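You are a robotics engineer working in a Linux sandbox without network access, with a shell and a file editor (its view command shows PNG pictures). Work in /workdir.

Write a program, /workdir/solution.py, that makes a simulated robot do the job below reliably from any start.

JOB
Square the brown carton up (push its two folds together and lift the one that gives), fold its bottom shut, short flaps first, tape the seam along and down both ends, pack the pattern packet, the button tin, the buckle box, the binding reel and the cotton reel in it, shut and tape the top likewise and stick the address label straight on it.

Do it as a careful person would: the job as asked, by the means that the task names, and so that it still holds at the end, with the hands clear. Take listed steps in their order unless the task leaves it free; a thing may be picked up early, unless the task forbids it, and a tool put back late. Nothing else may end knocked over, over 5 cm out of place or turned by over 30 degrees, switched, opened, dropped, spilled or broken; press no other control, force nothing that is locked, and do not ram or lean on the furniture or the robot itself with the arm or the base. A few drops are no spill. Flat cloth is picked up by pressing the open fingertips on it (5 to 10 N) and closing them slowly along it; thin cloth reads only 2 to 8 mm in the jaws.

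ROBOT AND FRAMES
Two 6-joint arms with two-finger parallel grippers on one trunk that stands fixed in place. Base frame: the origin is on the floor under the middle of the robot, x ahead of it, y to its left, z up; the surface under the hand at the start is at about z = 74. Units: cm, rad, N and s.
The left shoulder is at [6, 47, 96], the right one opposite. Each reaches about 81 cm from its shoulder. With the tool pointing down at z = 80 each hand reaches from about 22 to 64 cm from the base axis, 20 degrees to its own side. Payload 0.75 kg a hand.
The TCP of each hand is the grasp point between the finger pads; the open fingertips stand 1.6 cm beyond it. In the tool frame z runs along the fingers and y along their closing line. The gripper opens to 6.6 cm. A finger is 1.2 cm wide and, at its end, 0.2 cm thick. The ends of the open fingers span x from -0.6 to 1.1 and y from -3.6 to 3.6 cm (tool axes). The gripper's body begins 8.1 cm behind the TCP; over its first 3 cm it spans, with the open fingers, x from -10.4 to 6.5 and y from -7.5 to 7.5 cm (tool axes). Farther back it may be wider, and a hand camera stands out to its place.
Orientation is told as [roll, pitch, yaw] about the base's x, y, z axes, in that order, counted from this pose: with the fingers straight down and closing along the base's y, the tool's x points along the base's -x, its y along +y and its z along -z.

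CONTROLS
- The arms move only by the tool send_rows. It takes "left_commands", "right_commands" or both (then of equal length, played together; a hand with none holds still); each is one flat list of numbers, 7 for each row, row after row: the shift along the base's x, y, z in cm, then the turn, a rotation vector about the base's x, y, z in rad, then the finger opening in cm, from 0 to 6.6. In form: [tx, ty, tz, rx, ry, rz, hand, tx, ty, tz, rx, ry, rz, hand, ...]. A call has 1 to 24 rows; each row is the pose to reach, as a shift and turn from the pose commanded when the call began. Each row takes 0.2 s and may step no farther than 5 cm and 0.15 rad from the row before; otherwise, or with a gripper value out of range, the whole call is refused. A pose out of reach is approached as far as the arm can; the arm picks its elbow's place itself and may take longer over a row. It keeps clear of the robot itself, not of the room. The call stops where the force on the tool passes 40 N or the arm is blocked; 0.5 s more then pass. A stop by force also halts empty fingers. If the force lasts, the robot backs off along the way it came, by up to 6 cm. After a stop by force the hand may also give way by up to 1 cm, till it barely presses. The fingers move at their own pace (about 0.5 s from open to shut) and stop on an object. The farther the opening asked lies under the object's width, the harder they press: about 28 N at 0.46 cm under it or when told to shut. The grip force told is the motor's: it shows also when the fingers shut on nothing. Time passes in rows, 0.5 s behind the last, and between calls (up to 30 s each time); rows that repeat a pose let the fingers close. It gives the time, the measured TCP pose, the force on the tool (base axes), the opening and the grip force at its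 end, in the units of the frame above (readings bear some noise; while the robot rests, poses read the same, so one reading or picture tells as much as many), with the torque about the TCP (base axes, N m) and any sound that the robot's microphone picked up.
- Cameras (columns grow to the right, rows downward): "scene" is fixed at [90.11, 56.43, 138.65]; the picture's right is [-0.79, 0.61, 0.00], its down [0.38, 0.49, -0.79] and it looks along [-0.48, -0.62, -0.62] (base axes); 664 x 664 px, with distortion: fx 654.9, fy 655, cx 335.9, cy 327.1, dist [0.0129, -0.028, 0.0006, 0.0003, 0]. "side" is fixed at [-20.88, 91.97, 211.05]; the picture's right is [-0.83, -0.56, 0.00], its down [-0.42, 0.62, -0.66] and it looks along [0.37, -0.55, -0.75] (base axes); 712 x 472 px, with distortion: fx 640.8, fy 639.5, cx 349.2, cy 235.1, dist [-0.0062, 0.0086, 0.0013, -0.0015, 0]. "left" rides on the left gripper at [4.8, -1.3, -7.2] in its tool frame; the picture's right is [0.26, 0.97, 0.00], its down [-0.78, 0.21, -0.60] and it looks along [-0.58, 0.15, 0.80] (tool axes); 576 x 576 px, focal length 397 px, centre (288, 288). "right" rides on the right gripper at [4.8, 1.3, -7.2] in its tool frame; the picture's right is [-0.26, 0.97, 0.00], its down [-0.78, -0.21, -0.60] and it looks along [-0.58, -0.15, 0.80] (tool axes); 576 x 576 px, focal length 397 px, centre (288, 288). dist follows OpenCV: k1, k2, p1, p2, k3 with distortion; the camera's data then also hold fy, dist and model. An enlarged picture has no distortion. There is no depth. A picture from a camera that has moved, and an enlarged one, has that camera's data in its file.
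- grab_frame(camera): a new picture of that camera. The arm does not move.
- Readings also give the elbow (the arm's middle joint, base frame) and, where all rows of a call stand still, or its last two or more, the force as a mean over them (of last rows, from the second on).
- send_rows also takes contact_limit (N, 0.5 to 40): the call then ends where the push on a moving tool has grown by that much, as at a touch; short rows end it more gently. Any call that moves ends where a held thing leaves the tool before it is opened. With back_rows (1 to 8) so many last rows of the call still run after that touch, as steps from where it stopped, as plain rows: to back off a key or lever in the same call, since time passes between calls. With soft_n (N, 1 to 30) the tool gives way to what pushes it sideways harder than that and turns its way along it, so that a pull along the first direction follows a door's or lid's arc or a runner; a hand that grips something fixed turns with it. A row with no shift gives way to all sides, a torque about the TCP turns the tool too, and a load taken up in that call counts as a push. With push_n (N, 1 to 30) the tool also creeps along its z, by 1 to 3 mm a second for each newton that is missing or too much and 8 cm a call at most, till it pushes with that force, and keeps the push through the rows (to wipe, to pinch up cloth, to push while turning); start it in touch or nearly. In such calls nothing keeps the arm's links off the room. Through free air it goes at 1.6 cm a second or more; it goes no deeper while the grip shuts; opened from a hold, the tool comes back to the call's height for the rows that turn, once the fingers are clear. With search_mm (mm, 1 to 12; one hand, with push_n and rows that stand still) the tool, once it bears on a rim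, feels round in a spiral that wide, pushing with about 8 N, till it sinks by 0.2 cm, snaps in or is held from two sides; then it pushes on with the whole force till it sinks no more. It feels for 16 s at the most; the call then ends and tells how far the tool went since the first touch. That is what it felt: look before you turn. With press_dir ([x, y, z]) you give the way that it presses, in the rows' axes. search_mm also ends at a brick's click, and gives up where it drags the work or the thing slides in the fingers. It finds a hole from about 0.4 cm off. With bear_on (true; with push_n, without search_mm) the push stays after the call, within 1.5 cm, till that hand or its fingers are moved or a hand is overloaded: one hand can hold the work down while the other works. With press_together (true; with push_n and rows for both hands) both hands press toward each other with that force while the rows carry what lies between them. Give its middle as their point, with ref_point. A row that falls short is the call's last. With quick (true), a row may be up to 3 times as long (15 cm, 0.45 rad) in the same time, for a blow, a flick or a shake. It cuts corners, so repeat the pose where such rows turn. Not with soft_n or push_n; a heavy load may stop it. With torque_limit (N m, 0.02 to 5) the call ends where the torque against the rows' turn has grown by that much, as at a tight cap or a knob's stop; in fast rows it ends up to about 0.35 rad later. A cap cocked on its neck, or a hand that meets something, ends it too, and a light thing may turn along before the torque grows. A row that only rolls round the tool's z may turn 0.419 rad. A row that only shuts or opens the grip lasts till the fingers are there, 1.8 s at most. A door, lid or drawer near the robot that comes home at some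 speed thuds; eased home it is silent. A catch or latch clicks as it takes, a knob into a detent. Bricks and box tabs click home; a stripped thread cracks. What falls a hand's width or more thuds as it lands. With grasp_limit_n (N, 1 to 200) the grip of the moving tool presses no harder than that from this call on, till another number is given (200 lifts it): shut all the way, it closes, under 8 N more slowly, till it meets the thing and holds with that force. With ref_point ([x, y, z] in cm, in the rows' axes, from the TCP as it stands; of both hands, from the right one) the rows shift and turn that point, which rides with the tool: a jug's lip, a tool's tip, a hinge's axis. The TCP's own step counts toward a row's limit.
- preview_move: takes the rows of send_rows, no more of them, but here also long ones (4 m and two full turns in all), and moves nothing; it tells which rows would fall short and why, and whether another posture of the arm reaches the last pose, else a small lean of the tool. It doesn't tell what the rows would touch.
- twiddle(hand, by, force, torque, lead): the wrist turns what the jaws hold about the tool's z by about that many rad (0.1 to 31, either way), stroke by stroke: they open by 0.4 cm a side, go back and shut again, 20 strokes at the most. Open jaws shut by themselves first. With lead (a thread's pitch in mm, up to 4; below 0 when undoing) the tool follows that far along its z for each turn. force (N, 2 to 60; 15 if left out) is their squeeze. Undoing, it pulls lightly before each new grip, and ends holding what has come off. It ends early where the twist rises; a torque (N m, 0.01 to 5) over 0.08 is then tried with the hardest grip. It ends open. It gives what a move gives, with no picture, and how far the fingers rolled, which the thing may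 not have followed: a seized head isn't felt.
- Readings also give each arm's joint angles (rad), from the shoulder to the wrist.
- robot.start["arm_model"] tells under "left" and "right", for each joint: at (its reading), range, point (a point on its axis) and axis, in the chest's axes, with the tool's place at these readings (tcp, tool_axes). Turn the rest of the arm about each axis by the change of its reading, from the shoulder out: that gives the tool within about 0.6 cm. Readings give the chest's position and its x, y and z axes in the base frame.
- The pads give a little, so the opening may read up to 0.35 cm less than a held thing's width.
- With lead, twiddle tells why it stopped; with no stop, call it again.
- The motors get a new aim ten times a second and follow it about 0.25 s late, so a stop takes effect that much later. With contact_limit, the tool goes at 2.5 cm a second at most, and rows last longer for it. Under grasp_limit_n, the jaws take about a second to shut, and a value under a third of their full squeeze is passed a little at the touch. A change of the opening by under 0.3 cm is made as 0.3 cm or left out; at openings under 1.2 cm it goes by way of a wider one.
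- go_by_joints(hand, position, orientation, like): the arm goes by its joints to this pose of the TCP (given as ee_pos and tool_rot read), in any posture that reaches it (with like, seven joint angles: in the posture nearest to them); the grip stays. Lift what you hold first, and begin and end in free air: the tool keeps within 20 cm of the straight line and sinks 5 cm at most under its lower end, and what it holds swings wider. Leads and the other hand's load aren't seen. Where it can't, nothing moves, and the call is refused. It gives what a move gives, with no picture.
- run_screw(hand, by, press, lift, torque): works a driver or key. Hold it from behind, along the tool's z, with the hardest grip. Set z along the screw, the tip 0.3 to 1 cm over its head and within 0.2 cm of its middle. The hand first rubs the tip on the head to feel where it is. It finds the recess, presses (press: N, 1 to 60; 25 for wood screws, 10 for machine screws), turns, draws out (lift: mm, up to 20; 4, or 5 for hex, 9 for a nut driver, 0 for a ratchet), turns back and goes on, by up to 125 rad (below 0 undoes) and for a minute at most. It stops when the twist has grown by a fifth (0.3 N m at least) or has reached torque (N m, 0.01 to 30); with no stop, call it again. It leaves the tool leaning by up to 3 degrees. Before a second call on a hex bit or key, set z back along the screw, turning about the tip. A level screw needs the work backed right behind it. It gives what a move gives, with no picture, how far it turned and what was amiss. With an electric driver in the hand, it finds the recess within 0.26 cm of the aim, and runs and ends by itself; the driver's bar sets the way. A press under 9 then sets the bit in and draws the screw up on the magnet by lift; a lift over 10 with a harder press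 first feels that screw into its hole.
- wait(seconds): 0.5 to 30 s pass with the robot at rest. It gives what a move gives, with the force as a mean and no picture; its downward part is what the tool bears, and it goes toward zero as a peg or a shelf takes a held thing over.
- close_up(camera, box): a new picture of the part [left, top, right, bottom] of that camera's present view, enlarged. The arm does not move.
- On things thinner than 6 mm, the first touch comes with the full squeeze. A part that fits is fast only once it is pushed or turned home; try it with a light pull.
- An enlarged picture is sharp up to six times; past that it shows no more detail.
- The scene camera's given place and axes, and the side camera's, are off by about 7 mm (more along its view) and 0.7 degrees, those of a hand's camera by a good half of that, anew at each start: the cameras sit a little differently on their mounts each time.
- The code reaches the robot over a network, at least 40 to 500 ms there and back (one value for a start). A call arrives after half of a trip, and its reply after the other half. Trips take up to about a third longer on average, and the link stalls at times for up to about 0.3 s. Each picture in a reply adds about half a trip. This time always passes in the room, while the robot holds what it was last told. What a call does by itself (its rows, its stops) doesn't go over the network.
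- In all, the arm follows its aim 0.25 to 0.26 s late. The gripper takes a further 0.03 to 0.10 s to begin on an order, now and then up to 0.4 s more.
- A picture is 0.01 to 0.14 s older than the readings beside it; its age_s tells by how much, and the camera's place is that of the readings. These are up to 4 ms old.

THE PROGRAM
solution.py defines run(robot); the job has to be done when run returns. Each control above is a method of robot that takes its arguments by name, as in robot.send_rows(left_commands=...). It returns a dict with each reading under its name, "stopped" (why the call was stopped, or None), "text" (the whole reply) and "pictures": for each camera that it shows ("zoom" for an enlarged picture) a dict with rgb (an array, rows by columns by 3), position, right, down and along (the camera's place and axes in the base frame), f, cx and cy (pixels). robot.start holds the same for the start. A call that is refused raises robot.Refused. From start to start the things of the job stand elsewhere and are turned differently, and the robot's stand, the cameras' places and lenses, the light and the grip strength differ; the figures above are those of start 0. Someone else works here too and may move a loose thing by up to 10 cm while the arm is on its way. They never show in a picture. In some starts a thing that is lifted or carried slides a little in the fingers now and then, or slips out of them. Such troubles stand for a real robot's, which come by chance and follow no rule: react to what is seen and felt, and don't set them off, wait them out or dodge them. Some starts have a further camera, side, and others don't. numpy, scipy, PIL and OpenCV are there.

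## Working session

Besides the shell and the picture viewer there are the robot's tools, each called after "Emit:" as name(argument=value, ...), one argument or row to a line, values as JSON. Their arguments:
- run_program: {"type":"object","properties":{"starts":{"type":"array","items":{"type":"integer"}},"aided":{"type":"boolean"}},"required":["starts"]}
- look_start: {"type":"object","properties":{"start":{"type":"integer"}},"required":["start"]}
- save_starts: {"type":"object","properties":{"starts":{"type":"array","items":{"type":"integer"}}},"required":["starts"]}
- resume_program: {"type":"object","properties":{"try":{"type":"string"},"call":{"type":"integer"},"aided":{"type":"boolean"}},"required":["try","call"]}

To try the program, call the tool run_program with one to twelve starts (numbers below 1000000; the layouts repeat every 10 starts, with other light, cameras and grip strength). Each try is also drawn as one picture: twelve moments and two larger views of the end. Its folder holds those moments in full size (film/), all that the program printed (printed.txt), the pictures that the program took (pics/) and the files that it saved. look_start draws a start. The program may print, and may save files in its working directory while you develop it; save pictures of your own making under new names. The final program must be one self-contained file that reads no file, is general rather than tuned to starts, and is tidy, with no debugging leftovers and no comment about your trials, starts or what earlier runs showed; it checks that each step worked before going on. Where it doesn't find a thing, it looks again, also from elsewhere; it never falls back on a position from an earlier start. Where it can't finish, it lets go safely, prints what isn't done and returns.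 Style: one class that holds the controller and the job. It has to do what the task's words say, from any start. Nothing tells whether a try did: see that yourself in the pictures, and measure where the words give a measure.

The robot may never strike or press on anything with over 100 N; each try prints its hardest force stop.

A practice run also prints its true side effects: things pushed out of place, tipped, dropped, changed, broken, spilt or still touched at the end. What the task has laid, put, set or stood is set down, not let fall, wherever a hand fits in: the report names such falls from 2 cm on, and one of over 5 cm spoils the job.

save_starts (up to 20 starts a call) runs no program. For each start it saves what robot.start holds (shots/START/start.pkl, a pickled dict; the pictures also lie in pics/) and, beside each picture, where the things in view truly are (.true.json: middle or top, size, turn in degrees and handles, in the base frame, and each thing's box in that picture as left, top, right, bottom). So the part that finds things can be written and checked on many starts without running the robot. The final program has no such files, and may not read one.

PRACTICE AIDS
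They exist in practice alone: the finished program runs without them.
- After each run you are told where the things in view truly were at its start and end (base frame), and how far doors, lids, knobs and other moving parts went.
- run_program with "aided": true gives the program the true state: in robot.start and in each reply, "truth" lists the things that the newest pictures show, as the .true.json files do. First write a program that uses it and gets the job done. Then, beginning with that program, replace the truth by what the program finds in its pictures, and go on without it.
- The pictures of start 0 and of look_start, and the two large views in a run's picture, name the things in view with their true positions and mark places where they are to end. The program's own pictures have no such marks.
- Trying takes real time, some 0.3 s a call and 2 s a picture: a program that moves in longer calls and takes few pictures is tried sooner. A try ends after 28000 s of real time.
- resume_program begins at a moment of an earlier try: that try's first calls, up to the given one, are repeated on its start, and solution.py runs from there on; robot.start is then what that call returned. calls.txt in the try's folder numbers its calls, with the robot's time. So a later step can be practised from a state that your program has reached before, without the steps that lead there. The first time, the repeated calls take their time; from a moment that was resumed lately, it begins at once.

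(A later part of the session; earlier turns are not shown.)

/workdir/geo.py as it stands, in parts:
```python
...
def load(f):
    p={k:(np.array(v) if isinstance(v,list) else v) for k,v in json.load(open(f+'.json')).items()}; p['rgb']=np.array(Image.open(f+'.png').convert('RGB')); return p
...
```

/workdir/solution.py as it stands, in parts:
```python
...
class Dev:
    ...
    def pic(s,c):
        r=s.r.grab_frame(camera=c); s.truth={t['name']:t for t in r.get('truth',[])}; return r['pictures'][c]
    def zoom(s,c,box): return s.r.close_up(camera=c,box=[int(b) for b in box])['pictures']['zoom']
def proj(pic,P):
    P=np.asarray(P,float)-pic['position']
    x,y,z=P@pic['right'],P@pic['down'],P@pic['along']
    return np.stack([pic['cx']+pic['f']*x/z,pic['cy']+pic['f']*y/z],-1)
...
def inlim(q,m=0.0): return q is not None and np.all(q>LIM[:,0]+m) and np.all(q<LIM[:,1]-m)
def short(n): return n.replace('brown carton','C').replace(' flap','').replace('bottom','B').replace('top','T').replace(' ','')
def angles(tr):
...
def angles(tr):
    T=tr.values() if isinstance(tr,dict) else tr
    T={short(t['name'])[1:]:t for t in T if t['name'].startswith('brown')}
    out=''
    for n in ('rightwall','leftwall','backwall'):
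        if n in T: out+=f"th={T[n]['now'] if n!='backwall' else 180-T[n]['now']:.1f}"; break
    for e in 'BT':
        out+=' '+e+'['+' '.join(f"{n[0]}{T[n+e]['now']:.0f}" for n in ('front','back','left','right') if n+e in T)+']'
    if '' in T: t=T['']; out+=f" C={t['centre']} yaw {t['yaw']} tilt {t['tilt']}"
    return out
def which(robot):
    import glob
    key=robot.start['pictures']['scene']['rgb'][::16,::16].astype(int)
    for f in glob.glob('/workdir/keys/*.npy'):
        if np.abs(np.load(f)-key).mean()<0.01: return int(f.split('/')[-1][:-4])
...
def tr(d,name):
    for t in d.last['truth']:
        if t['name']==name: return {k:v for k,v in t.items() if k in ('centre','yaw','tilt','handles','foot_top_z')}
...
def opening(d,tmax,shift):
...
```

```bash
cd /workdir && mkdir -p src && cat > src/00_head.py <<'E'
"""Square a flat carton, tape its bottom, pack it, tape its top and label it, with two arms."""
import cv2
import numpy as np
from scipy.optimize import least_squares
from scipy.spatial.transform import Rotation

HANDS = ("left", "right")
UP = np.array([0.0, 0.0, 1.0])
TABLE = 74.0

# Arm: shoulder places, link lengths (cm), joint ranges (rad) and joint stiffness (N m / rad).
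SHOULDER = {"left": np.array([6.0, 47.0, 96.0]), "right": np.array([6.0, -47.0, 96.0])}
MIRROR = {"left": -1.0, "right": 1.0}
UPPER_ARM, FOREARM, HAND, ELBOW_OFFSET = 30.594, 30.0, 19.97, np.arctan2(6, 30)
JOINT_RANGE = np.array([[-3.054, 3.054], [-1.815, 1.2217], [0.035, 3.1067],
                        [-3.054, 3.054], [-1.8326, 2.199], [-3.054, 3.054]])
STIFFNESS = np.array([76.0, 150.0, 230.0, 65.0, 100.0, 15.0])
TIP, OPEN = 1.6, 6.6

# Carton, between its creases.
LONG, WIDE, HIGH, FLAP, CARD = 22.0, 15.0, 10.0, 7.5, 0.35


def vec(*values):
    return np.array(values, float)


def unit(v):
    return np.asarray(v, float) / np.linalg.norm(v)


def sind(a):
    return np.sin(np.radians(a))


def cosd(a):
    return np.cos(np.radians(a))


def heading(a):
    """The level unit vector at an azimuth in degrees."""
    return vec(cosd(a), sind(a), 0)


def azimuth(v):
    return np.degrees(np.arctan2(v[1], v[0]))


def rotation(rotvec):
    return Rotation.from_rotvec(rotvec).as_matrix()


def turn(axis, degrees):
    return rotation(unit(axis) * np.radians(degrees))


def rotvec(R):
    return Rotation.from_matrix(R).as_rotvec()


def tool_axes(z, y):
    """Tool axes with the fingers along z and their closing line as near to y as it gets."""
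    z = unit(z)
    y = unit(y - z * (y @ z))
    return np.column_stack([np.cross(y, z), y, z])


def about_y(a):
    c, s = np.cos(a), np.sin(a)
    return np.array([[c, 0, s], [0, 1, 0], [-s, 0, c]])


def about_z(a):
    c, s = np.cos(a), np.sin(a)
    return np.array([[c, -s, 0], [s, c, 0], [0, 0, 1]])


def forward(hand, q):
    """The TCP's place and axes at the six joint angles q."""
    m = MIRROR[hand]
    waist = about_z(m * q[0])
    fore = waist @ about_y(q[1] + q[2])
    R = fore @ about_z(m * q[3]) @ about_y(q[4]) @ about_z(m * q[5])
    upper = waist @ about_y(q[1] + ELBOW_OFFSET)
    return SHOULDER[hand] + upper[:, 2] * UPPER_ARM + fore[:, 2] * FOREARM + R[:, 2] * HAND, R


def stretch(hand, p, R):
    """How far the wrist is from the shoulder with the tool at this pose."""
    return np.linalg.norm(p - R[:, 2] * HAND - SHOULDER[hand])


def postures(hand, p, R):
    """The two sets of joint angles that reach a pose, or come nearest to it."""
    m = MIRROR[hand]
    w = p - R[:, 2] * HAND - SHOULDER[hand]
    waist = np.arctan2(w[1], w[0])
    bend = np.arccos(np.clip((w @ w - UPPER_ARM ** 2 - FOREARM ** 2) / (2 * UPPER_ARM * FOREARM), -1, 0.995))
    lift = np.arctan2(np.hypot(w[0], w[1]), w[2]) - np.arctan2(FOREARM * np.sin(bend), UPPER_ARM + FOREARM * np.cos(bend))
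    M = (about_z(waist) @ about_y(lift + bend)).T @ R
    roll, pitch, spin = np.arctan2(M[1, 2], M[0, 2]), np.arccos(np.clip(M[2, 2], -1, 1)), np.arctan2(M[2, 1], -M[2, 0])
    arm = [m * waist, lift - ELBOW_OFFSET, bend + ELBOW_OFFSET]
    return (vec(*arm, m * roll, pitch, m * spin),
            vec(*arm, m * (roll - np.copysign(np.pi, roll)), -pitch, m * (spin - np.copysign(np.pi, spin))))


def room(q):
    """The least distance of a joint from the end of its range."""
    return min((q - JOINT_RANGE[:, 0]).min(), (JOINT_RANGE[:, 1] - q).min())


def nearest_posture(hand, p, R, near):
    return min(postures(hand, p, R), key=lambda q: np.abs(q - near).sum())


def jacobian(hand, q):
    """TCP travel in cm for each joint's radian."""
    p = forward(hand, q)[0]
    return np.column_stack([(forward(hand, q + 1e-5 * e)[0] - p) / 1e-5 for e in np.eye(6)])


def at_tip(point, R, side=0.0):
    """The TCP pose that puts the fingertips' middle, or a point `side` along the closing line from it, at a point."""
    return point - R[:, 2] * TIP - R[:, 1] * side, R


class Trouble(Exception):
    """A step did not work and could not be mended."""

E
cat > src/10_motion.py <<'E'

class Packer:
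    """The controller and the job."""

    def __init__(self, robot):
        self.robot = robot
        self.reply = robot.start
        self.sent = {h: self.pose(h) for h in HANDS}
        self.aim = dict(self.sent)
        self.planned = {h: self.joints(h) for h in HANDS}
        self.trim = {h: np.zeros(6) for h in HANDS}
        self.push = {h: np.zeros(3) for h in HANDS}
        self.gap = {h: OPEN for h in HANDS}

    # ---------------------------------------------------------------- moving the arms

    def pose(self, hand):
        axes = Rotation.from_euler("xyz", self.reply[hand + "_tool_rot"]).as_matrix() @ np.diag([-1.0, 1.0, -1.0])
        return vec(*self.reply[hand + "_ee_pos"]), axes

    def joints(self, hand):
        return np.delete(vec(*self.reply[hand + "_joint angles"]), 2)

    def tips(self, hand, side=0.0):
        p, R = self.pose(hand)
        return p + R[:, 2] * TIP + R[:, 1] * side

    def send(self, rows, **options):
        """Play rows of (place, axes, opening) for each hand; False if the robot stopped on the way."""
        count = len(next(iter(rows.values())))
        for first in range(0, count, 24):
            commands = {}
            for h, path in rows.items():
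                p0, R0 = self.sent[h]
                commands[h + "_commands"] = [float(x) for p, R, gap in path[first:first + 24]
                                             for x in (*(p - p0), *rotvec(R @ R0.T), gap)]
            self.reply = self.robot.send_rows(**commands, **options)
            for h, path in rows.items():
                p, R, self.gap[h] = path[first:first + 24][-1]
                self.sent[h] = (p, R)
            if self.reply["stopped"]:
                for h in rows:
                    self.sent[h] = self.aim[h] = self.pose(h)
                    self.planned[h], self.trim[h], self.push[h] = self.joints(h), np.zeros(6), np.zeros(3)
                return False
        return True

    def drive(self, plans, step=4.0, **options):
        """Pass through waypoints of (joint angles, opening, force), leading the soft joints so that they exert the force."""
        rows = {h: [] for h in plans}
        last = dict(self.sent)
        for points in zip(*plans.values()):
            goal = {}
            for h, (q, gap, force) in zip(plans, points):
                lead = jacobian(h, q).T @ force / 100 / STIFFNESS if force.any() else 0
                goal[h] = forward(h, np.clip(q + self.trim[h] + lead, JOINT_RANGE[:, 0] + 0.01, JOINT_RANGE[:, 1] - 0.01))
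                self.planned[h], self.aim[h], self.push[h] = q, forward(h, q), force
            swings = {h: rotvec(goal[h][1] @ last[h][1].T) for h in plans}
            count = int(np.ceil(max(1, *(max(np.linalg.norm(goal[h][0] - last[h][0]) / step, np.linalg.norm(swings[h]) / 0.145)
                                         for h in plans))))
            for h, (q, gap, force) in zip(plans, points):
                p0, R0 = last[h]
                rows[h] += [(p0 + (goal[h][0] - p0) * f, rotation(swings[h] * f) @ R0, gap)
                            for f in np.arange(1, count + 1) / count]
            last = goal
        return self.send(rows, **options)

    def waypoint(self, hand, near, p=None, R=None, gap=None, force=None):
        p = self.aim[hand][0] if p is None else p
        R = self.aim[hand][1] if R is None else R
        return (nearest_posture(hand, p, R, near), self.gap[hand] if gap is None else gap,
                np.zeros(3) if force is None else force)

    def follow(self, step=4.0, options=None, **paths):
        """Move one or both hands in straight lines through lists of (place, axes[, opening[, force]])."""
        plans = {}
        for h, path in paths.items():
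            plans[h], near = [], self.planned[h]
            for goal in path:
                plans[h].append(self.waypoint(h, near, *goal))
                near = plans[h][-1][0]
        return self.drive(plans, step, **(options or {}))

    def move(self, step=4.0, options=None, **goals):
        return self.follow(step, options, **{h: [goal] for h, goal in goals.items()})

    def shifted(self, hand, by, gap=None):
        return self.aim[hand][0] + by, self.aim[hand][1], gap

    def swing(self, pace=1.0, flipped=False, **goals):
        """Go to poses along straight lines of the joints, ending with the wrist bent forward unless flipped."""
        ends, count = {}, 1
        for h, (p, R, *rest) in goals.items():
            q0, q1 = self.planned[h], postures(h, p, R)[flipped]
            poses = [forward(h, q0 + (q1 - q0) * f) for f in np.linspace(0, 1, 13)]
            longest = max(max(np.linalg.norm(b[0] - a[0]) / 4.6, np.linalg.norm(rotvec(b[1] @ a[1].T)) / 0.138)
                          for a, b in zip(poses, poses[1:]))
            count = max(count, int(np.ceil(12 * longest / pace)))
            ends[h] = (q0, q1, rest[0] if rest and rest[0] is not None else self.gap[h], self.trim[h])
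            self.trim[h] = np.zeros(6)
        return self.drive({h: [(q0 + (q1 - q0) * f + trim * (1 - f), gap, np.zeros(3)) for f in np.arange(1, count + 1) / count]
                           for h, (q0, q1, gap, trim) in ends.items()}, 4.9)

    def settle(self, *hands, within=0.2, rounds=2):
        """Lead the joints until the free hands rest where they are aimed."""
        for _ in range(rounds):
            late = [h for h in hands if np.linalg.norm(self.pose(h)[0] - self.aim[h][0]) > within
                    or np.linalg.norm(rotvec(self.pose(h)[1] @ self.aim[h][1].T)) > 0.03]
            if not late:
                return
            for h in late:
                self.trim[h] = np.clip(self.trim[h] + self.planned[h] - self.joints(h), -0.15, 0.15)
            self.drive({h: [(self.planned[h], self.gap[h], self.push[h])] for h in late})

    def grip(self, hand, gap, **options):
        return self.drive({hand: [(self.planned[hand], gap, self.push[hand])]}, **options)

E
cat > src/30_square.py <<'E'
    # ---------------------------------------------------------------- squaring the carton

    @staticmethod
    def leaning(inward, lean, camera_inward=True):
        """Tool axes: fingers down, their tips leaning toward `inward`, closing across that direction."""
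        z = inward * sind(lean) - UP * cosd(lean)
        return tool_axes(z, np.cross(inward, UP) * (1 if camera_inward else -1))

    def square_up(self, fold, left, over=140):
        """Push the folds together and lift the right one. `fold` is the left one's middle, `left` points to it from the other."""
        flat = LONG + WIDE + CARD

        def lifter(angle):
            lean = np.interp(angle, [45, 90], [20, 34])
            return tool_axes(left * sind(lean) - UP * cosd(lean), left), lean

        def lifter_tip(angle):
            """From the left fold to the lower fingertip, which lies under the rising fold and later on the wall below it."""
            lean = lifter(angle)[1]
            top = 2 * CARD + WIDE * sind(angle)
            below = np.interp(angle, [30, 60], [1.2, OPEN * sind(lean)])
            out = WIDE * cosd(angle) + CARD - (below - CARD) * sind(lean) / cosd(lean)
            if angle > 45:
                out = max(out, ((top - below - CARD) * cosd(angle) + CARD) / sind(angle))
            return -left * (LONG + out) + UP * (top - below)

        stop, lift = self.leaning(-left, 0), lifter(0)[0]
        near, far = fold + left * 2.4, fold - left * (flat + 1.2)
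        self.swing(left=(*at_tip(near + UP * 9, stop), OPEN), right=(*at_tip(far + UP * 9, lift, -OPEN / 2), OPEN))
        self.move(left=at_tip(near + UP * 2.5, stop), right=at_tip(far + UP * 2.5, lift, -OPEN / 2))
        self.settle(*HANDS)
        self.move(0.8, left=at_tip(near - UP * 0.4, stop), right=at_tip(far - UP * 0.4, lift, -OPEN / 2))
        self.note("down")
        self.move(0.6, left=self.shifted("left", -left * 3.2), right=self.shifted("right", left * 2.8))
        self.note("seek")
        near, far = self.tips("left"), self.tips("right", -OPEN / 2)
        origin = far - lifter_tip(2)
        slide = np.clip((fold[1] - LONG / 2 + 4) / left[1], 3, 14)

        def stage(angle, force, press=0.0):
            moved = -left * slide * (1 - cosd(min(angle, 80))) / (1 - cosd(80))
            a, b = near + moved, origin + moved + lifter_tip(angle) - UP * press
            along = unit(b - a) * force
            return ((*at_tip(a, self.leaning(-left, max(0, angle - 45))), OPEN, along),
                    (*at_tip(b, lifter(angle)[0], -OPEN / 2), OPEN, -along))

        def both(stages):
            poses = [stage(*s) for s in stages]
            return self.follow(left=[p[0] for p in poses], right=[p[1] for p in poses])

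        both([(2, 12), (2, 15)] + [(a, 16) for a in range(4, 17, 2)])
        self.note("lifted")
        both([(a, np.interp(a, [16, 36], [16, 3])) for a in range(19, 47, 3)])
        self.note("46")
        both([(a, 3, np.interp(a, [60, 80], [0, 0.6])) for a in range(48, 81, 4)])
        self.note("80", fold - left * 15)
        p, R = self.aim["left"]
        self.follow(left=[(p + left * 2 + UP * 6, R), (p + left * 14 + UP * 18, R)])
        self.follow(right=[stage(a, 0, 0.6)[1] for a in range(84, over + 1, 4)])
        self.note("over", fold - left * 15)
        self.follow(right=[stage(a, 0, 0.4)[1] for a in range(over, 95, -4)])
        self.follow(1.0, right=[self.shifted("right", UP * 1.5 - left), self.shifted("right", UP * 3 - left * 8)])
        self.note("free", fold - left * 15)

E
cat > src/90_dev.py <<'E'
# ======== development aids
import pickle, glob
np.set_printoptions(precision=1,suppress=True,linewidth=200)
_log=open('log.txt','w')
def log(*a):
    _log.write(' '.join(f'{x:.2f}' if isinstance(x,float) else str(x) for x in a)+'\n'); _log.flush()
def _short(n): return n.replace('brown carton','').replace(' flap','').replace('bottom','B').replace('top','T').replace(' ','')
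def angles(tr):
    T={_short(t['name']):t for t in tr if t['name'].startswith('brown')}; out=''
    for n in ('rightwall','leftwall','backwall'):
        if n in T: out+=f"th={T[n]['now'] if n!='backwall' else 180-T[n]['now']:.0f}"; break
    for e in 'BT': out+=' '+e+'['+' '.join(f"{n[0]}{T[n+e]['now']:.0f}" for n in ('front','back','left','right') if n+e in T)+']'
    if '' in T: t=T['']; out+=f" C={t['centre']} y{t['yaw']:.0f} t{t['tilt']}"
    return out
def _proj(pic,P):
    P=np.asarray(P,float)-pic['position']; return pic['cx']+pic['f']*(P@pic['right'])/(P@pic['along']),pic['cy']+pic['f']*(P@pic['down'])/(P@pic['along'])
def which(robot):
    key=robot.start['pictures']['scene']['rgb'][::16,::16].astype(int)
    for f in glob.glob('/workdir/keys/*.npy'):
        if np.abs(np.load(f)-key).mean()<0.01: return int(f.split('/')[-1][:-4])
def shot(s,P,half=24,cam='scene'):
    if cam not in s.__dict__.setdefault('_fixed',{}): s._fixed[cam]=s.robot.start.get('pictures',{}).get(cam) or s.robot.grab_frame(camera=cam)['pictures'][cam]
    pic=s._fixed[cam]; u,v=_proj(pic,P); r=half*pic['f']/np.linalg.norm(np.asarray(P)-pic['position'])
    H,W=pic['rgb'].shape[:2]; r=min(r,H/2-1); u=np.clip(u,r,W-r); v=np.clip(v,r,H-r)
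    r=s.robot.close_up(camera=cam,box=[int(b) for b in (u-r,v-r,u+r,v+r)]); s.reply=dict(s.reply,truth=r.get('truth',[]))
def note(s,tag,P=None,half=24,hands=HANDS):
    if P is not None: shot(s,vec(P[0],P[1],max(P[2],82)),half)
    o=f"{tag} t{s.reply['time']:.0f}"
    for h in hands:
        p=s.pose(h)[0]; o+=f" {h[0]}{p} e{p-s.aim[h][0]} F{np.round(s.reply[h+'_wrist_force']).astype(int)}"
    log(o,angles(s.reply.get('truth',[])),(s.reply['stopped'] or '')[:40])
Packer.note=note; Packer.shot=shot
def truth(s): return {t['name']:t for t in s.reply.get('truth',[])}
REC=[]; _send=Packer.send
def send(s,rows,**kw):
    ok=_send(s,rows,**kw); r=s.reply
    REC.append(({k:v for k,v in r.items() if k not in ('pictures','text')},rows,dict(s.planned),kw)); pickle.dump(REC,open('rec.pkl','wb'))
    if not ok or 'short' in r['text']: log('  !!',r['text'].split('chest axes')[-1].split('\n',1)[-1][:260].replace('\n',' | '))
    return ok
Packer.send=send
def flat_truth(s):
    T=truth(s); t=T.get('brown carton left wall') or T['brown carton back wall']; w=-vec(*t['axis']); left=np.cross(UP,w)
    fold=vec(*t['centre'])+left*(7.5 if 'left' in t['name'] else 26); fold[2]=TABLE
    return fold,left
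E
cat > fake.py <<'E'
# kinematic stand-in for the robot: reports reach, joint margins and wrist singularity for each call
import numpy as np, pickle, json, glob, sys
from scipy.spatial.transform import Rotation
class Fake:
    class Refused(Exception): pass
    def __init__(s,S,mod,verbose=False,start=None):
        s.m=mod; s.v=verbose; s.start=start or pickle.load(open(f'/workdir/shots/{S}/start.pkl','rb')); s.r=dict(s.start); s.n=0; s.t=0
        T={}
        for f in glob.glob(f'/workdir/shots/{S}/pics/*.true.json'):
            for t in json.load(open(f))['things']: T[t['name']]=t
        s.start['truth']=s.r['truth']=list(T.values())
        s.q={h:np.delete(np.array(s.r[h+'_joint angles']),2) for h in mod.HANDS}; s.c={h:mod.forward(h,s.q[h]) for h in s.q}; s.trace=[]
    def send_rows(s,**k):
        m=s.m; s.n+=1; bad=''; n=0; tr={}
        for h in m.HANDS:
            if h+'_commands' not in k: continue
            rows=np.array(k[h+'_commands']).reshape(-1,7); n=len(rows); p0,R0=s.c[h]; W=[];Q=[];J=[]; pp,RR=p0,R0; tr[h]=[]
            for r in rows:
                p,R=p0+r[:3],m.rotation(r[3:6])@R0
                assert np.linalg.norm(p-pp)<5 and np.linalg.norm(m.rotvec(R@RR.T))<0.15; pp,RR=p,R
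                q=m.nearest_posture(h,p,R,s.q[h]); J.append(np.abs(q-s.q[h]).max()); s.q[h]=q; W.append(m.stretch(h,p,R)); Q.append(q); tr[h].append((p,R,r[6]))
            s.c[h]=(p,R); Q=np.array(Q); rm=min(m.room(q) for q in Q); sg=np.abs(Q[:,4]).min()
            if s.v or max(W)>59.3 or rm<0.05 or sg<0.3 or max(J)>0.3: bad+=f' {h[0]}: w{max(W):.1f} room{rm:.2f} q4 {sg:.2f} jump{max(J):.2f} q={np.round(q,2).tolist()}'
            s.r[h+'_ee_pos']=list(p); s.r[h+'_tool_rot']=list(Rotation.from_matrix(R@np.diag([-1.,1,-1])).as_euler('xyz')); s.r[h+'_joint angles']=list(np.insert(q,2,0)); s.r[h+'_finger_gap']=r[6]
        s.trace.append(tr); s.t+=n*0.2+0.8; s.r['time']=s.t; s.r['stopped']=None; s.r['text']=''
        if bad:
            f=sys._getframe()
            while f.f_code.co_name in('send_rows','send','drive','follow','move','swing','settle','grip'): f=f.f_back
            print(f'  call {s.n} {f.f_code.co_name}:{f.f_lineno}',bad)
        return dict(s.r)
    def close_up(s,**k): return dict(s.r)
    def grab_frame(s,**k): return dict(s.r,pictures=s.start['pictures'])
    def wait(s,**k): return dict(s.r)
E
cat > mk.sh <<'E'
#!/bin/bash
cd /workdir; cat src/[0-9]*.py exp.py > solution.py; python3 -c "import solution"
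E
chmod +x mk.sh; cat > exp.py <<'E'
def run(robot):
    S=which(robot); log('start',S); s=Packer(robot)
    fold,left=flat_truth(s); s.square_up(fold,left,{13:124,33:144}.get(S,136))
E
./mk.sh; cat > dry.py <<'E'
import solution,fake,sys
for S in [int(a) for a in sys.argv[1:] if a!='v'] or range(10):
    print('start',S); f=fake.Fake(S,solution,'v' in sys.argv)
    try: solution.run(f)
    except KeyError as e: print('KeyError',e)
    print('  calls',f.n,'time',round(f.t))
E
python3 dry.py
```

```text
start 0
  calls 11 time 28
start 1
  calls 11 time 28
start 2
  call 7 both:295  l: w41.2 room0.46 q4 0.30 jump0.30 q=[0.83, 0.63, 1.94, 1.49, 0.31, 1.19]
  calls 11 time 28
start 3
  calls 11 time 28
start 4
  call 7 both:295  l: w49.2 room0.31 q4 0.27 jump0.35 q=[0.76, 0.71, 1.76, 1.2, 0.27, 1.59]
  call 8 square_up:304  l: w41.9 room0.61 q4 0.29 jump0.13 q=[0.56, -0.01, 2.17, 0.69, 0.57, 1.99]
  calls 11 time 28
start 5
  calls 11 time 28
start 6
  calls 11 time 28
start 7
  calls 11 time 27
start 8
  call 1 square_up:275  r: w59.5 room0.36 q4 0.90 jump0.09 q=[0.64, 0.49, 1.61, 0.39, 0.9, 0.3]
  calls 11 time 28
start 9
  calls 11 time 27
```

```bash
cd /workdir && python3 -c "
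import pickle,numpy as np
R=pickle.load(open('runs/011_start23/rec.pkl','rb'))
for r,c in R[-13:-6]: print(r['time'],r['right_joint angles'],r['stopped'],r['text'].split('chest axes')[-1].split('\n',1)[-1][:400])
print(R[-8][0].keys())
"; cat runs/011_start23/calls.txt | tail -18 | tr '\n' ';'
```

```text
34.1 [0.635, 0.134, 0.0, 2.014, 1.283, 0.138, -1.866] None : [[1.0, 0.0, 0.0], [0.0, 1.0, 0.0], [0.0, 0.0, 1.0]]
36.7 [0.637, 0.157, 0.0, 2.033, 1.784, 0.131, -2.398] stopped in row 7 (right hand): the force on the tool changed by as much as was asked; the commanded pose now lies on the row's line, as far along as the tool got stopped in row 7 (right hand): the force on the tool changed by as much as was asked; the commanded pose now lies on the row's line, as far along as the tool got
37.6 [0.637, 0.161, 0.0, 2.033, 1.871, 0.127, -2.478] None : [[1.0, 0.0, 0.0001], [0.0, 1.0, 0.0], [-0.0001, 0.0, 1.0]]
40.1 [0.709, 0.138, 0.0, 2.068, 2.328, 0.08, -2.906] None : [[1.0, 0.0, 0.0001], [0.0, 1.0, 0.0], [-0.0001, 0.0, 1.0]]
41.9 [0.754, 0.115, 0.0, 2.079, 2.538, 0.058, -2.965] None : [[1.0, 0.0, 0.0001], [0.0, 1.0, 0.0], [-0.0001, 0.0, 1.0]]
43.6 [0.808, 0.101, 0.0, 2.098, 2.457, 0.031, -2.969] None : [[1.0, 0.0, 0.0001], [0.0, 1.0, 0.0], [-0.0001, 0.0, 1.0]]
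45.2 [0.831, 0.093, 0.0, 2.101, 2.414, 0.009, -2.922] None : [[1.0, 0.0, 0.0], [0.0, 1.0, 0.0], [0.0, 0.0, 1.0]]
dict_keys(['stopped', 'text', 'time', 'left_ee_pos', 'left_tool_rot', 'left_wrist_force', 'left_ft_torque', 'left_finger_gap', 'left_finger_force', 'left_joint angles', 'left_elbow', 'right_ee_pos', 'right_tool_rot', 'right_wrist_force', 'right_ft_torque', 'right_finger_gap', 'right_finger_force', 'right_joint angles', 'right_elbow', 'right hand out of reach, approached as far as the arm can', "right joints allow a turn about the tool's z of", 'chest position', 'chest axes', 'truth'])
20 34.4 s close_up;21 36.7 s send_rows;22 37.6 s send_rows;23 37.9 s close_up;24 40.1 s send_rows;25 41.9 s send_rows;26 43.6 s send_rows;27 45.2 s send_rows;28 45.4 s close_up;29 48.7 s send_rows;30 50.9 s send_rows;31 53.0 s send_rows;32 54.9 s send_rows;33 55.1 s close_up;34 58.4 s send_rows;35 58.7 s close_up;36 61.6 s send_rows;37 61.8 s close_up;
```

Emit:
run_program(
  starts=[13,33,4],
  aided=true,
)

```text
start 13: the program ran to its end; ended at 26 s after 16 calls; force stops 1, the hardest at 42 N; side effects: none; picture: runs/014_start13/film.png
truly, at the start (base frame, cm): brown carton middle [43.0, 3.5, 74.2], turned -90.0 degrees; pattern packet middle [67.8, 29.9, 75.9], turned -129.0 degrees; brown carton inside top [38.5, 3.5, 81.8], turned -90.0 degrees; button tin middle [64.1, 39.5, 76.1], turned -133.0 degrees; buckle box middle [58.0, 32.9, 76.0], turned -141.0 degrees; binding reel middle [57.9, 45.4, 76.0], turned -133.0 degrees; cotton reel middle [51.7, 38.8, 77.4], turned -133.0 degrees; address label middle [47.5, -45.8, 82.4], turned -90.0 degrees; brown carton back bottom flap middle [34.1, -11.5, 75.1], turned to 0.0 degrees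 (shut 90.0, open 0.0); brown carton back wall middle [43.0, -11.5, 75.1], turned to 178.0 degrees (shut 90.0, open 0.0); brown carton front bottom flap middle [34.1, 3.5, 74.2], turned to 0.0 degrees (shut 90.0, open 0.0); brown carton left bottom flap middle [34.5, 7.0, 74.8], turned to 0.0 degrees (shut 90.0, open 0.0); brown carton left wall middle [43.0, 7.0, 74.8], turned to 2.0 degrees (shut 90.0, open 0.0); brown carton back top flap middle [51.9, -11.5, 75.1], turned to 0.0 degrees (shut 90.0, open 0.0); brown carton front top flap middle [51.9, 3.5, 74.2], turned to 0.0 degrees (shut 90.0, open 0.0); brown carton left top flap middle [51.5, 7.0, 74.8], turned to 0.0 degrees (shut 90.0, open 0.0)
truly, at the end (base frame, cm): brown carton middle [44.1, 2.6, 74.2], turned -89.0 degrees; pattern packet middle [67.8, 29.9, 75.9], turned -129.0 degrees; brown carton inside top [39.7, 2.5, 81.9], turned -89.0 degrees; button tin middle [64.1, 39.5, 76.1], turned -133.0 degrees; buckle box middle [58.0, 32.9, 76.0], turned -141.0 degrees; binding reel middle [57.9, 45.4, 76.0], turned -133.0 degrees; cotton reel middle [51.7, 38.8, 77.4], turned -133.0 degrees; address label middle [47.5, -45.8, 82.4], turned -90.0 degrees; brown carton back wall middle [44.4, -12.4, 75.1], turned to 178.0 degrees (shut 90.0, open 0.0); brown carton back bottom flap middle [35.5, -12.5, 75.1], turned to 0.3 degrees (shut 90.0, open 0.0); red tape gun middle [45.9, -33.3, 77.8], turned -1.0 degrees; brown carton back top flap middle [53.3, -12.2, 75.1], turned to 0.3 degrees (shut 90.0, open 0.0); packing tool board middle [45.0, -39.0, 74.4], turned -90.0 degrees; goods board middle [59.9, 37.3, 74.4], turned -133.0 degrees; brown carton front bottom flap middle [35.2, 2.5, 74.2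], turned to -0.0 degrees (shut 90.0, open 0.0); brown carton left wall middle [44.1, 6.1, 74.8], turned to 2.0 degrees (shut 90.0, open 0.0)
truly, parts that move: brown carton back bottom flap turns from 90 (shut) to 0 (open) degrees: 0 at the start, 0 to 0.3 on the way, 0.3 at the end; brown carton back wall turns from 90 (shut) to 0 (open) degrees: 178 at the start, 178 to 178 on the way, 178 at the end; brown carton front bottom flap turns from 90 (shut) to 0 (open) degrees: 0 at the start, 0 to 0.1 on the way, -0 at the end; brown carton left bottom flap turns from 90 (shut) to 0 (open) degrees: 0 at the start, 0 to 0.1 on the way, 0.1 at the end; brown carton left wall turns from 90 (shut) to 0 (open) degrees: 2 at the start, 2 to 2 on the way, 2 at the end; brown carton back top flap turns from 90 (shut) to 0 (open) degrees: 0 at the start, 0 to 0.3 on the way, 0.3 at the end; brown carton front top flap turns from 90 (shut) to 0 (open) degrees: 0 at the start, 0 to 0.1 on the way, -0 at the end; brown carton left top flap turns from 90 (shut) to 0 (open) degrees: 0 at the start, 0 to 0.1 on the way, 0.1 at the end

start 33: the program ran to its end; ended at 33 s after 16 calls; force stops 2, the hardest at 50 N; side effects: none; picture: runs/014_start33/film.png
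truly, at the start (base frame, cm): brown carton middle [43.0, 3.5, 74.2], turned -90.0 degrees; pattern packet middle [67.8, 29.9, 75.9], turned -129.0 degrees; brown carton inside top [38.5, 3.5, 81.8], turned -90.0 degrees; button tin middle [64.1, 39.5, 76.1], turned -133.0 degrees; buckle box middle [58.0, 32.9, 76.0], turned -141.0 degrees; binding reel middle [57.8, 45.4, 76.0], turned -133.0 degrees; cotton reel middle [51.7, 38.8, 77.4], turned -133.0 degrees; address label middle [47.5, -45.8, 82.4], turned -90.0 degrees; brown carton back bottom flap middle [34.1, -11.5, 75.1], turned to 0.0 degrees (shut 90.0, open 0.0); brown carton back wall middle [43.0, -11.5, 75.1], turned to 178.0 degrees (shut 90.0, open 0.0); brown carton front bottom flap middle [34.1, 3.5, 74.2], turned to 0.0 degrees (shut 90.0, open 0.0); brown carton left bottom flap middle [34.5, 7.0, 74.8], turned to 0.0 degrees (shut 90.0, open 0.0); brown carton left wall middle [43.0, 7.0, 74.8], turned to 2.0 degrees (shut 90.0, open 0.0); brown carton back top flap middle [51.9, -11.5, 75.1], turned to 0.0 degrees (shut 90.0, open 0.0); brown carton front top flap middle [51.9, 3.5, 74.2], turned to 0.0 degrees (shut 90.0, open 0.0); brown carton left top flap middle [51.5, 7.0, 74.8], turned to 0.0 degrees (shut 90.0, open 0.0)
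truly, at the end (base frame, cm): brown carton middle [43.3, 9.0, 74.2], turned -89.0 degrees; pattern packet middle [67.8, 30.0, 75.9], turned -129.0 degrees; brown carton inside top [38.8, 8.9, 81.9], turned -89.0 degrees; button tin middle [64.1, 39.5, 76.1], turned -133.0 degrees; buckle box middle [58.0, 33.0, 76.0], turned -141.0 degrees; binding reel middle [57.8, 45.4, 76.0], turned -133.0 degrees; cotton reel middle [51.7, 38.8, 77.4], turned -133.0 degrees; address label middle [47.5, -45.8, 82.4], turned -90.0 degrees; red tape gun middle [45.2, -34.3, 77.8], turned 4.0 degrees; brown carton right wall middle [43.4, -9.5, 74.4], turned to 2.0 degrees (shut 90.0, open 0.0); brown carton right bottom flap middle [35.0, -9.6, 74.4], turned to 0.1 degrees (shut 90.0, open 0.0); brown carton back wall middle [43.4, -6.0, 75.1], turned to 178.0 degrees (shut 90.0, open 0.0); brown carton right top flap middle [51.9, -9.4, 74.4], turned to 0.1 degrees (shut 90.0, open 0.0); brown carton back bottom flap middle [34.5, -6.1, 75.1], turned to 0.3 degrees (shut 90.0, open 0.0); brown carton back top flap middle [52.3, -5.9, 75.1], turned to 0.3 degrees (shut 90.0, open 0.0); packing tool board middle [45.0, -39.0, 74.4], turned -90.0 degrees
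truly, parts that move: brown carton back bottom flap turns from 90 (shut) to 0 (open) degrees: 0 at the start, 0 to 0.3 on the way, 0.3 at the end; brown carton back wall turns from 90 (shut) to 0 (open) degrees: 178 at the start, 178 to 178 on the way, 178 at the end; brown carton front bottom flap turns from 90 (shut) to 0 (open) degrees: 0 at the start, 0 to 0.1 on the way, 0 at the end; brown carton left bottom flap turns from 90 (shut) to 0 (open) degrees: 0 at the start, 0 to 0.1 on the way, 0.1 at the end; brown carton left wall turns from 90 (shut) to 0 (open) degrees: 2 at the start, 2 to 2 on the way, 2 at the end; brown carton back top flap turns from 90 (shut) to 0 (open) degrees: 0 at the start, 0 to 0.3 on the way, 0.3 at the end; brown carton front top flap turns from 90 (shut) to 0 (open) degrees: 0 at the start, 0 to 0.1 on the way, 0.1 at the end; brown carton left top flap turns from 90 (shut) to 0 (open) degrees: 0 at the start, 0 to 0.1 on the way, 0.1 at the end

start 4: the program ran to its end; ended at 31 s after 16 calls; force stops 0; side effects: none; picture: runs/014_start4/film.png
truly, at the start (base frame, cm): brown carton middle [42.8, 3.5, 74.2], turned -68.0 degrees; pattern packet middle [40.3, 42.8, 75.9], turned 75.0 degrees; brown carton inside top [38.7, 1.8, 81.8], turned -68.0 degrees; button tin middle [47.6, 35.6, 76.1], turned 71.0 degrees; buckle box middle [50.5, 44.1, 76.0], turned 63.0 degrees; binding reel middle [55.7, 32.8, 76.0], turned 71.0 degrees; cotton reel middle [58.6, 41.3, 77.4], turned 71.0 degrees; address label middle [48.9, -46.9, 82.4], turned -93.0 degrees; brown carton front bottom flap middle [34.6, 0.2, 74.2], turned to 0.0 degrees (shut 90.0, open 0.0); brown carton left bottom flap middle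 [33.6, 3.6, 74.8], turned to 0.0 degrees (shut 90.0, open 0.0); brown carton back bottom flap middle [40.1, -13.7, 75.1], turned to 0.0 degrees (shut 90.0, open 0.0); brown carton left wall middle [41.5, 6.7, 74.8], turned to 2.0 degrees (shut 90.0, open 0.0); brown carton back wall middle [48.4, -10.5, 75.1], turned to 178.0 degrees (shut 90.0, open 0.0); brown carton left top flap middle [49.4, 9.9, 74.8], turned to 0.0 degrees (shut 90.0, open 0.0); brown carton front top flap middle [51.1, 6.7, 74.2], turned to 0.0 degrees (shut 90.0, open 0.0); brown carton back top flap middle [56.6, -7.2, 75.1], turned to 0.0 degrees (shut 90.0, open 0.0)
truly, at the end (base frame, cm): brown carton middle [42.0, 11.1, 74.2], turned -71.0 degrees; pattern packet middle [40.3, 42.8, 75.9], turned 75.0 degrees; brown carton inside top [37.7, 9.7, 81.8], turned -71.0 degrees; button tin middle [47.6, 35.6, 76.1], turned 71.0 degrees; buckle box middle [50.5, 44.1, 76.0], turned 63.0 degrees; binding reel middle [55.7, 32.8, 76.0], turned 71.0 degrees; cotton reel middle [58.6, 41.3, 77.4], turned 71.0 degrees; address label middle [48.9, -46.9, 82.4], turned -93.0 degrees; red tape gun middle [46.6, -34.0, 77.8], turned 7.0 degrees; brown carton left wall middle [40.8, 14.5, 74.8], turned to 2.0 degrees (shut 90.0, open 0.0); brown carton right wall middle [48.0, -6.4, 74.4], turned to 2.0 degrees (shut 90.0, open 0.0); brown carton left bottom flap middle [32.8, 11.7, 74.8], turned to 0.2 degrees (shut 90.0, open 0.0); brown carton right bottom flap middle [40.0, -9.1, 74.4], turned to 0.1 degrees (shut 90.0, open 0.0); brown carton left top flap middle [48.8, 17.2, 74.8], turned to 0.3 degrees (shut 90.0, open 0.0); brown carton right top flap middle [56.1, -3.5, 74.4], turned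 to 0.0 degrees (shut 90.0, open 0.0); brown carton back wall middle [46.9, -3.0, 75.1], turned to 178.0 degrees (shut 90.0, open 0.0)
truly, parts that move: brown carton front bottom flap turns from 90 (shut) to 0 (open) degrees: 0 at the start, 0 to 0.2 on the way, 0.1 at the end; brown carton left bottom flap turns from 90 (shut) to 0 (open) degrees: 0 at the start, 0 to 0.2 on the way, 0.2 at the end; brown carton back bottom flap turns from 90 (shut) to 0 (open) degrees: 0 at the start, 0 to 0.3 on the way, 0.3 at the end; brown carton left wall turns from 90 (shut) to 0 (open) degrees: 2 at the start, 2 to 2 on the way, 2 at the end; brown carton back wall turns from 90 (shut) to 0 (open) degrees: 178 at the start, 178 to 178 on the way, 178 at the end; brown carton left top flap turns from 90 (shut) to 0 (open) degrees: 0 at the start, 0 to 0.3 on the way, 0.3 at the end; brown carton front top flap turns from 90 (shut) to 0 (open) degrees: 0 at the start, 0 to 0.2 on the way, -0 at the end; brown carton back top flap turns from 90 (shut) to 0 (open) degrees: 0 at the start, 0 to 0.4 on the way, 0.4 at the end
```

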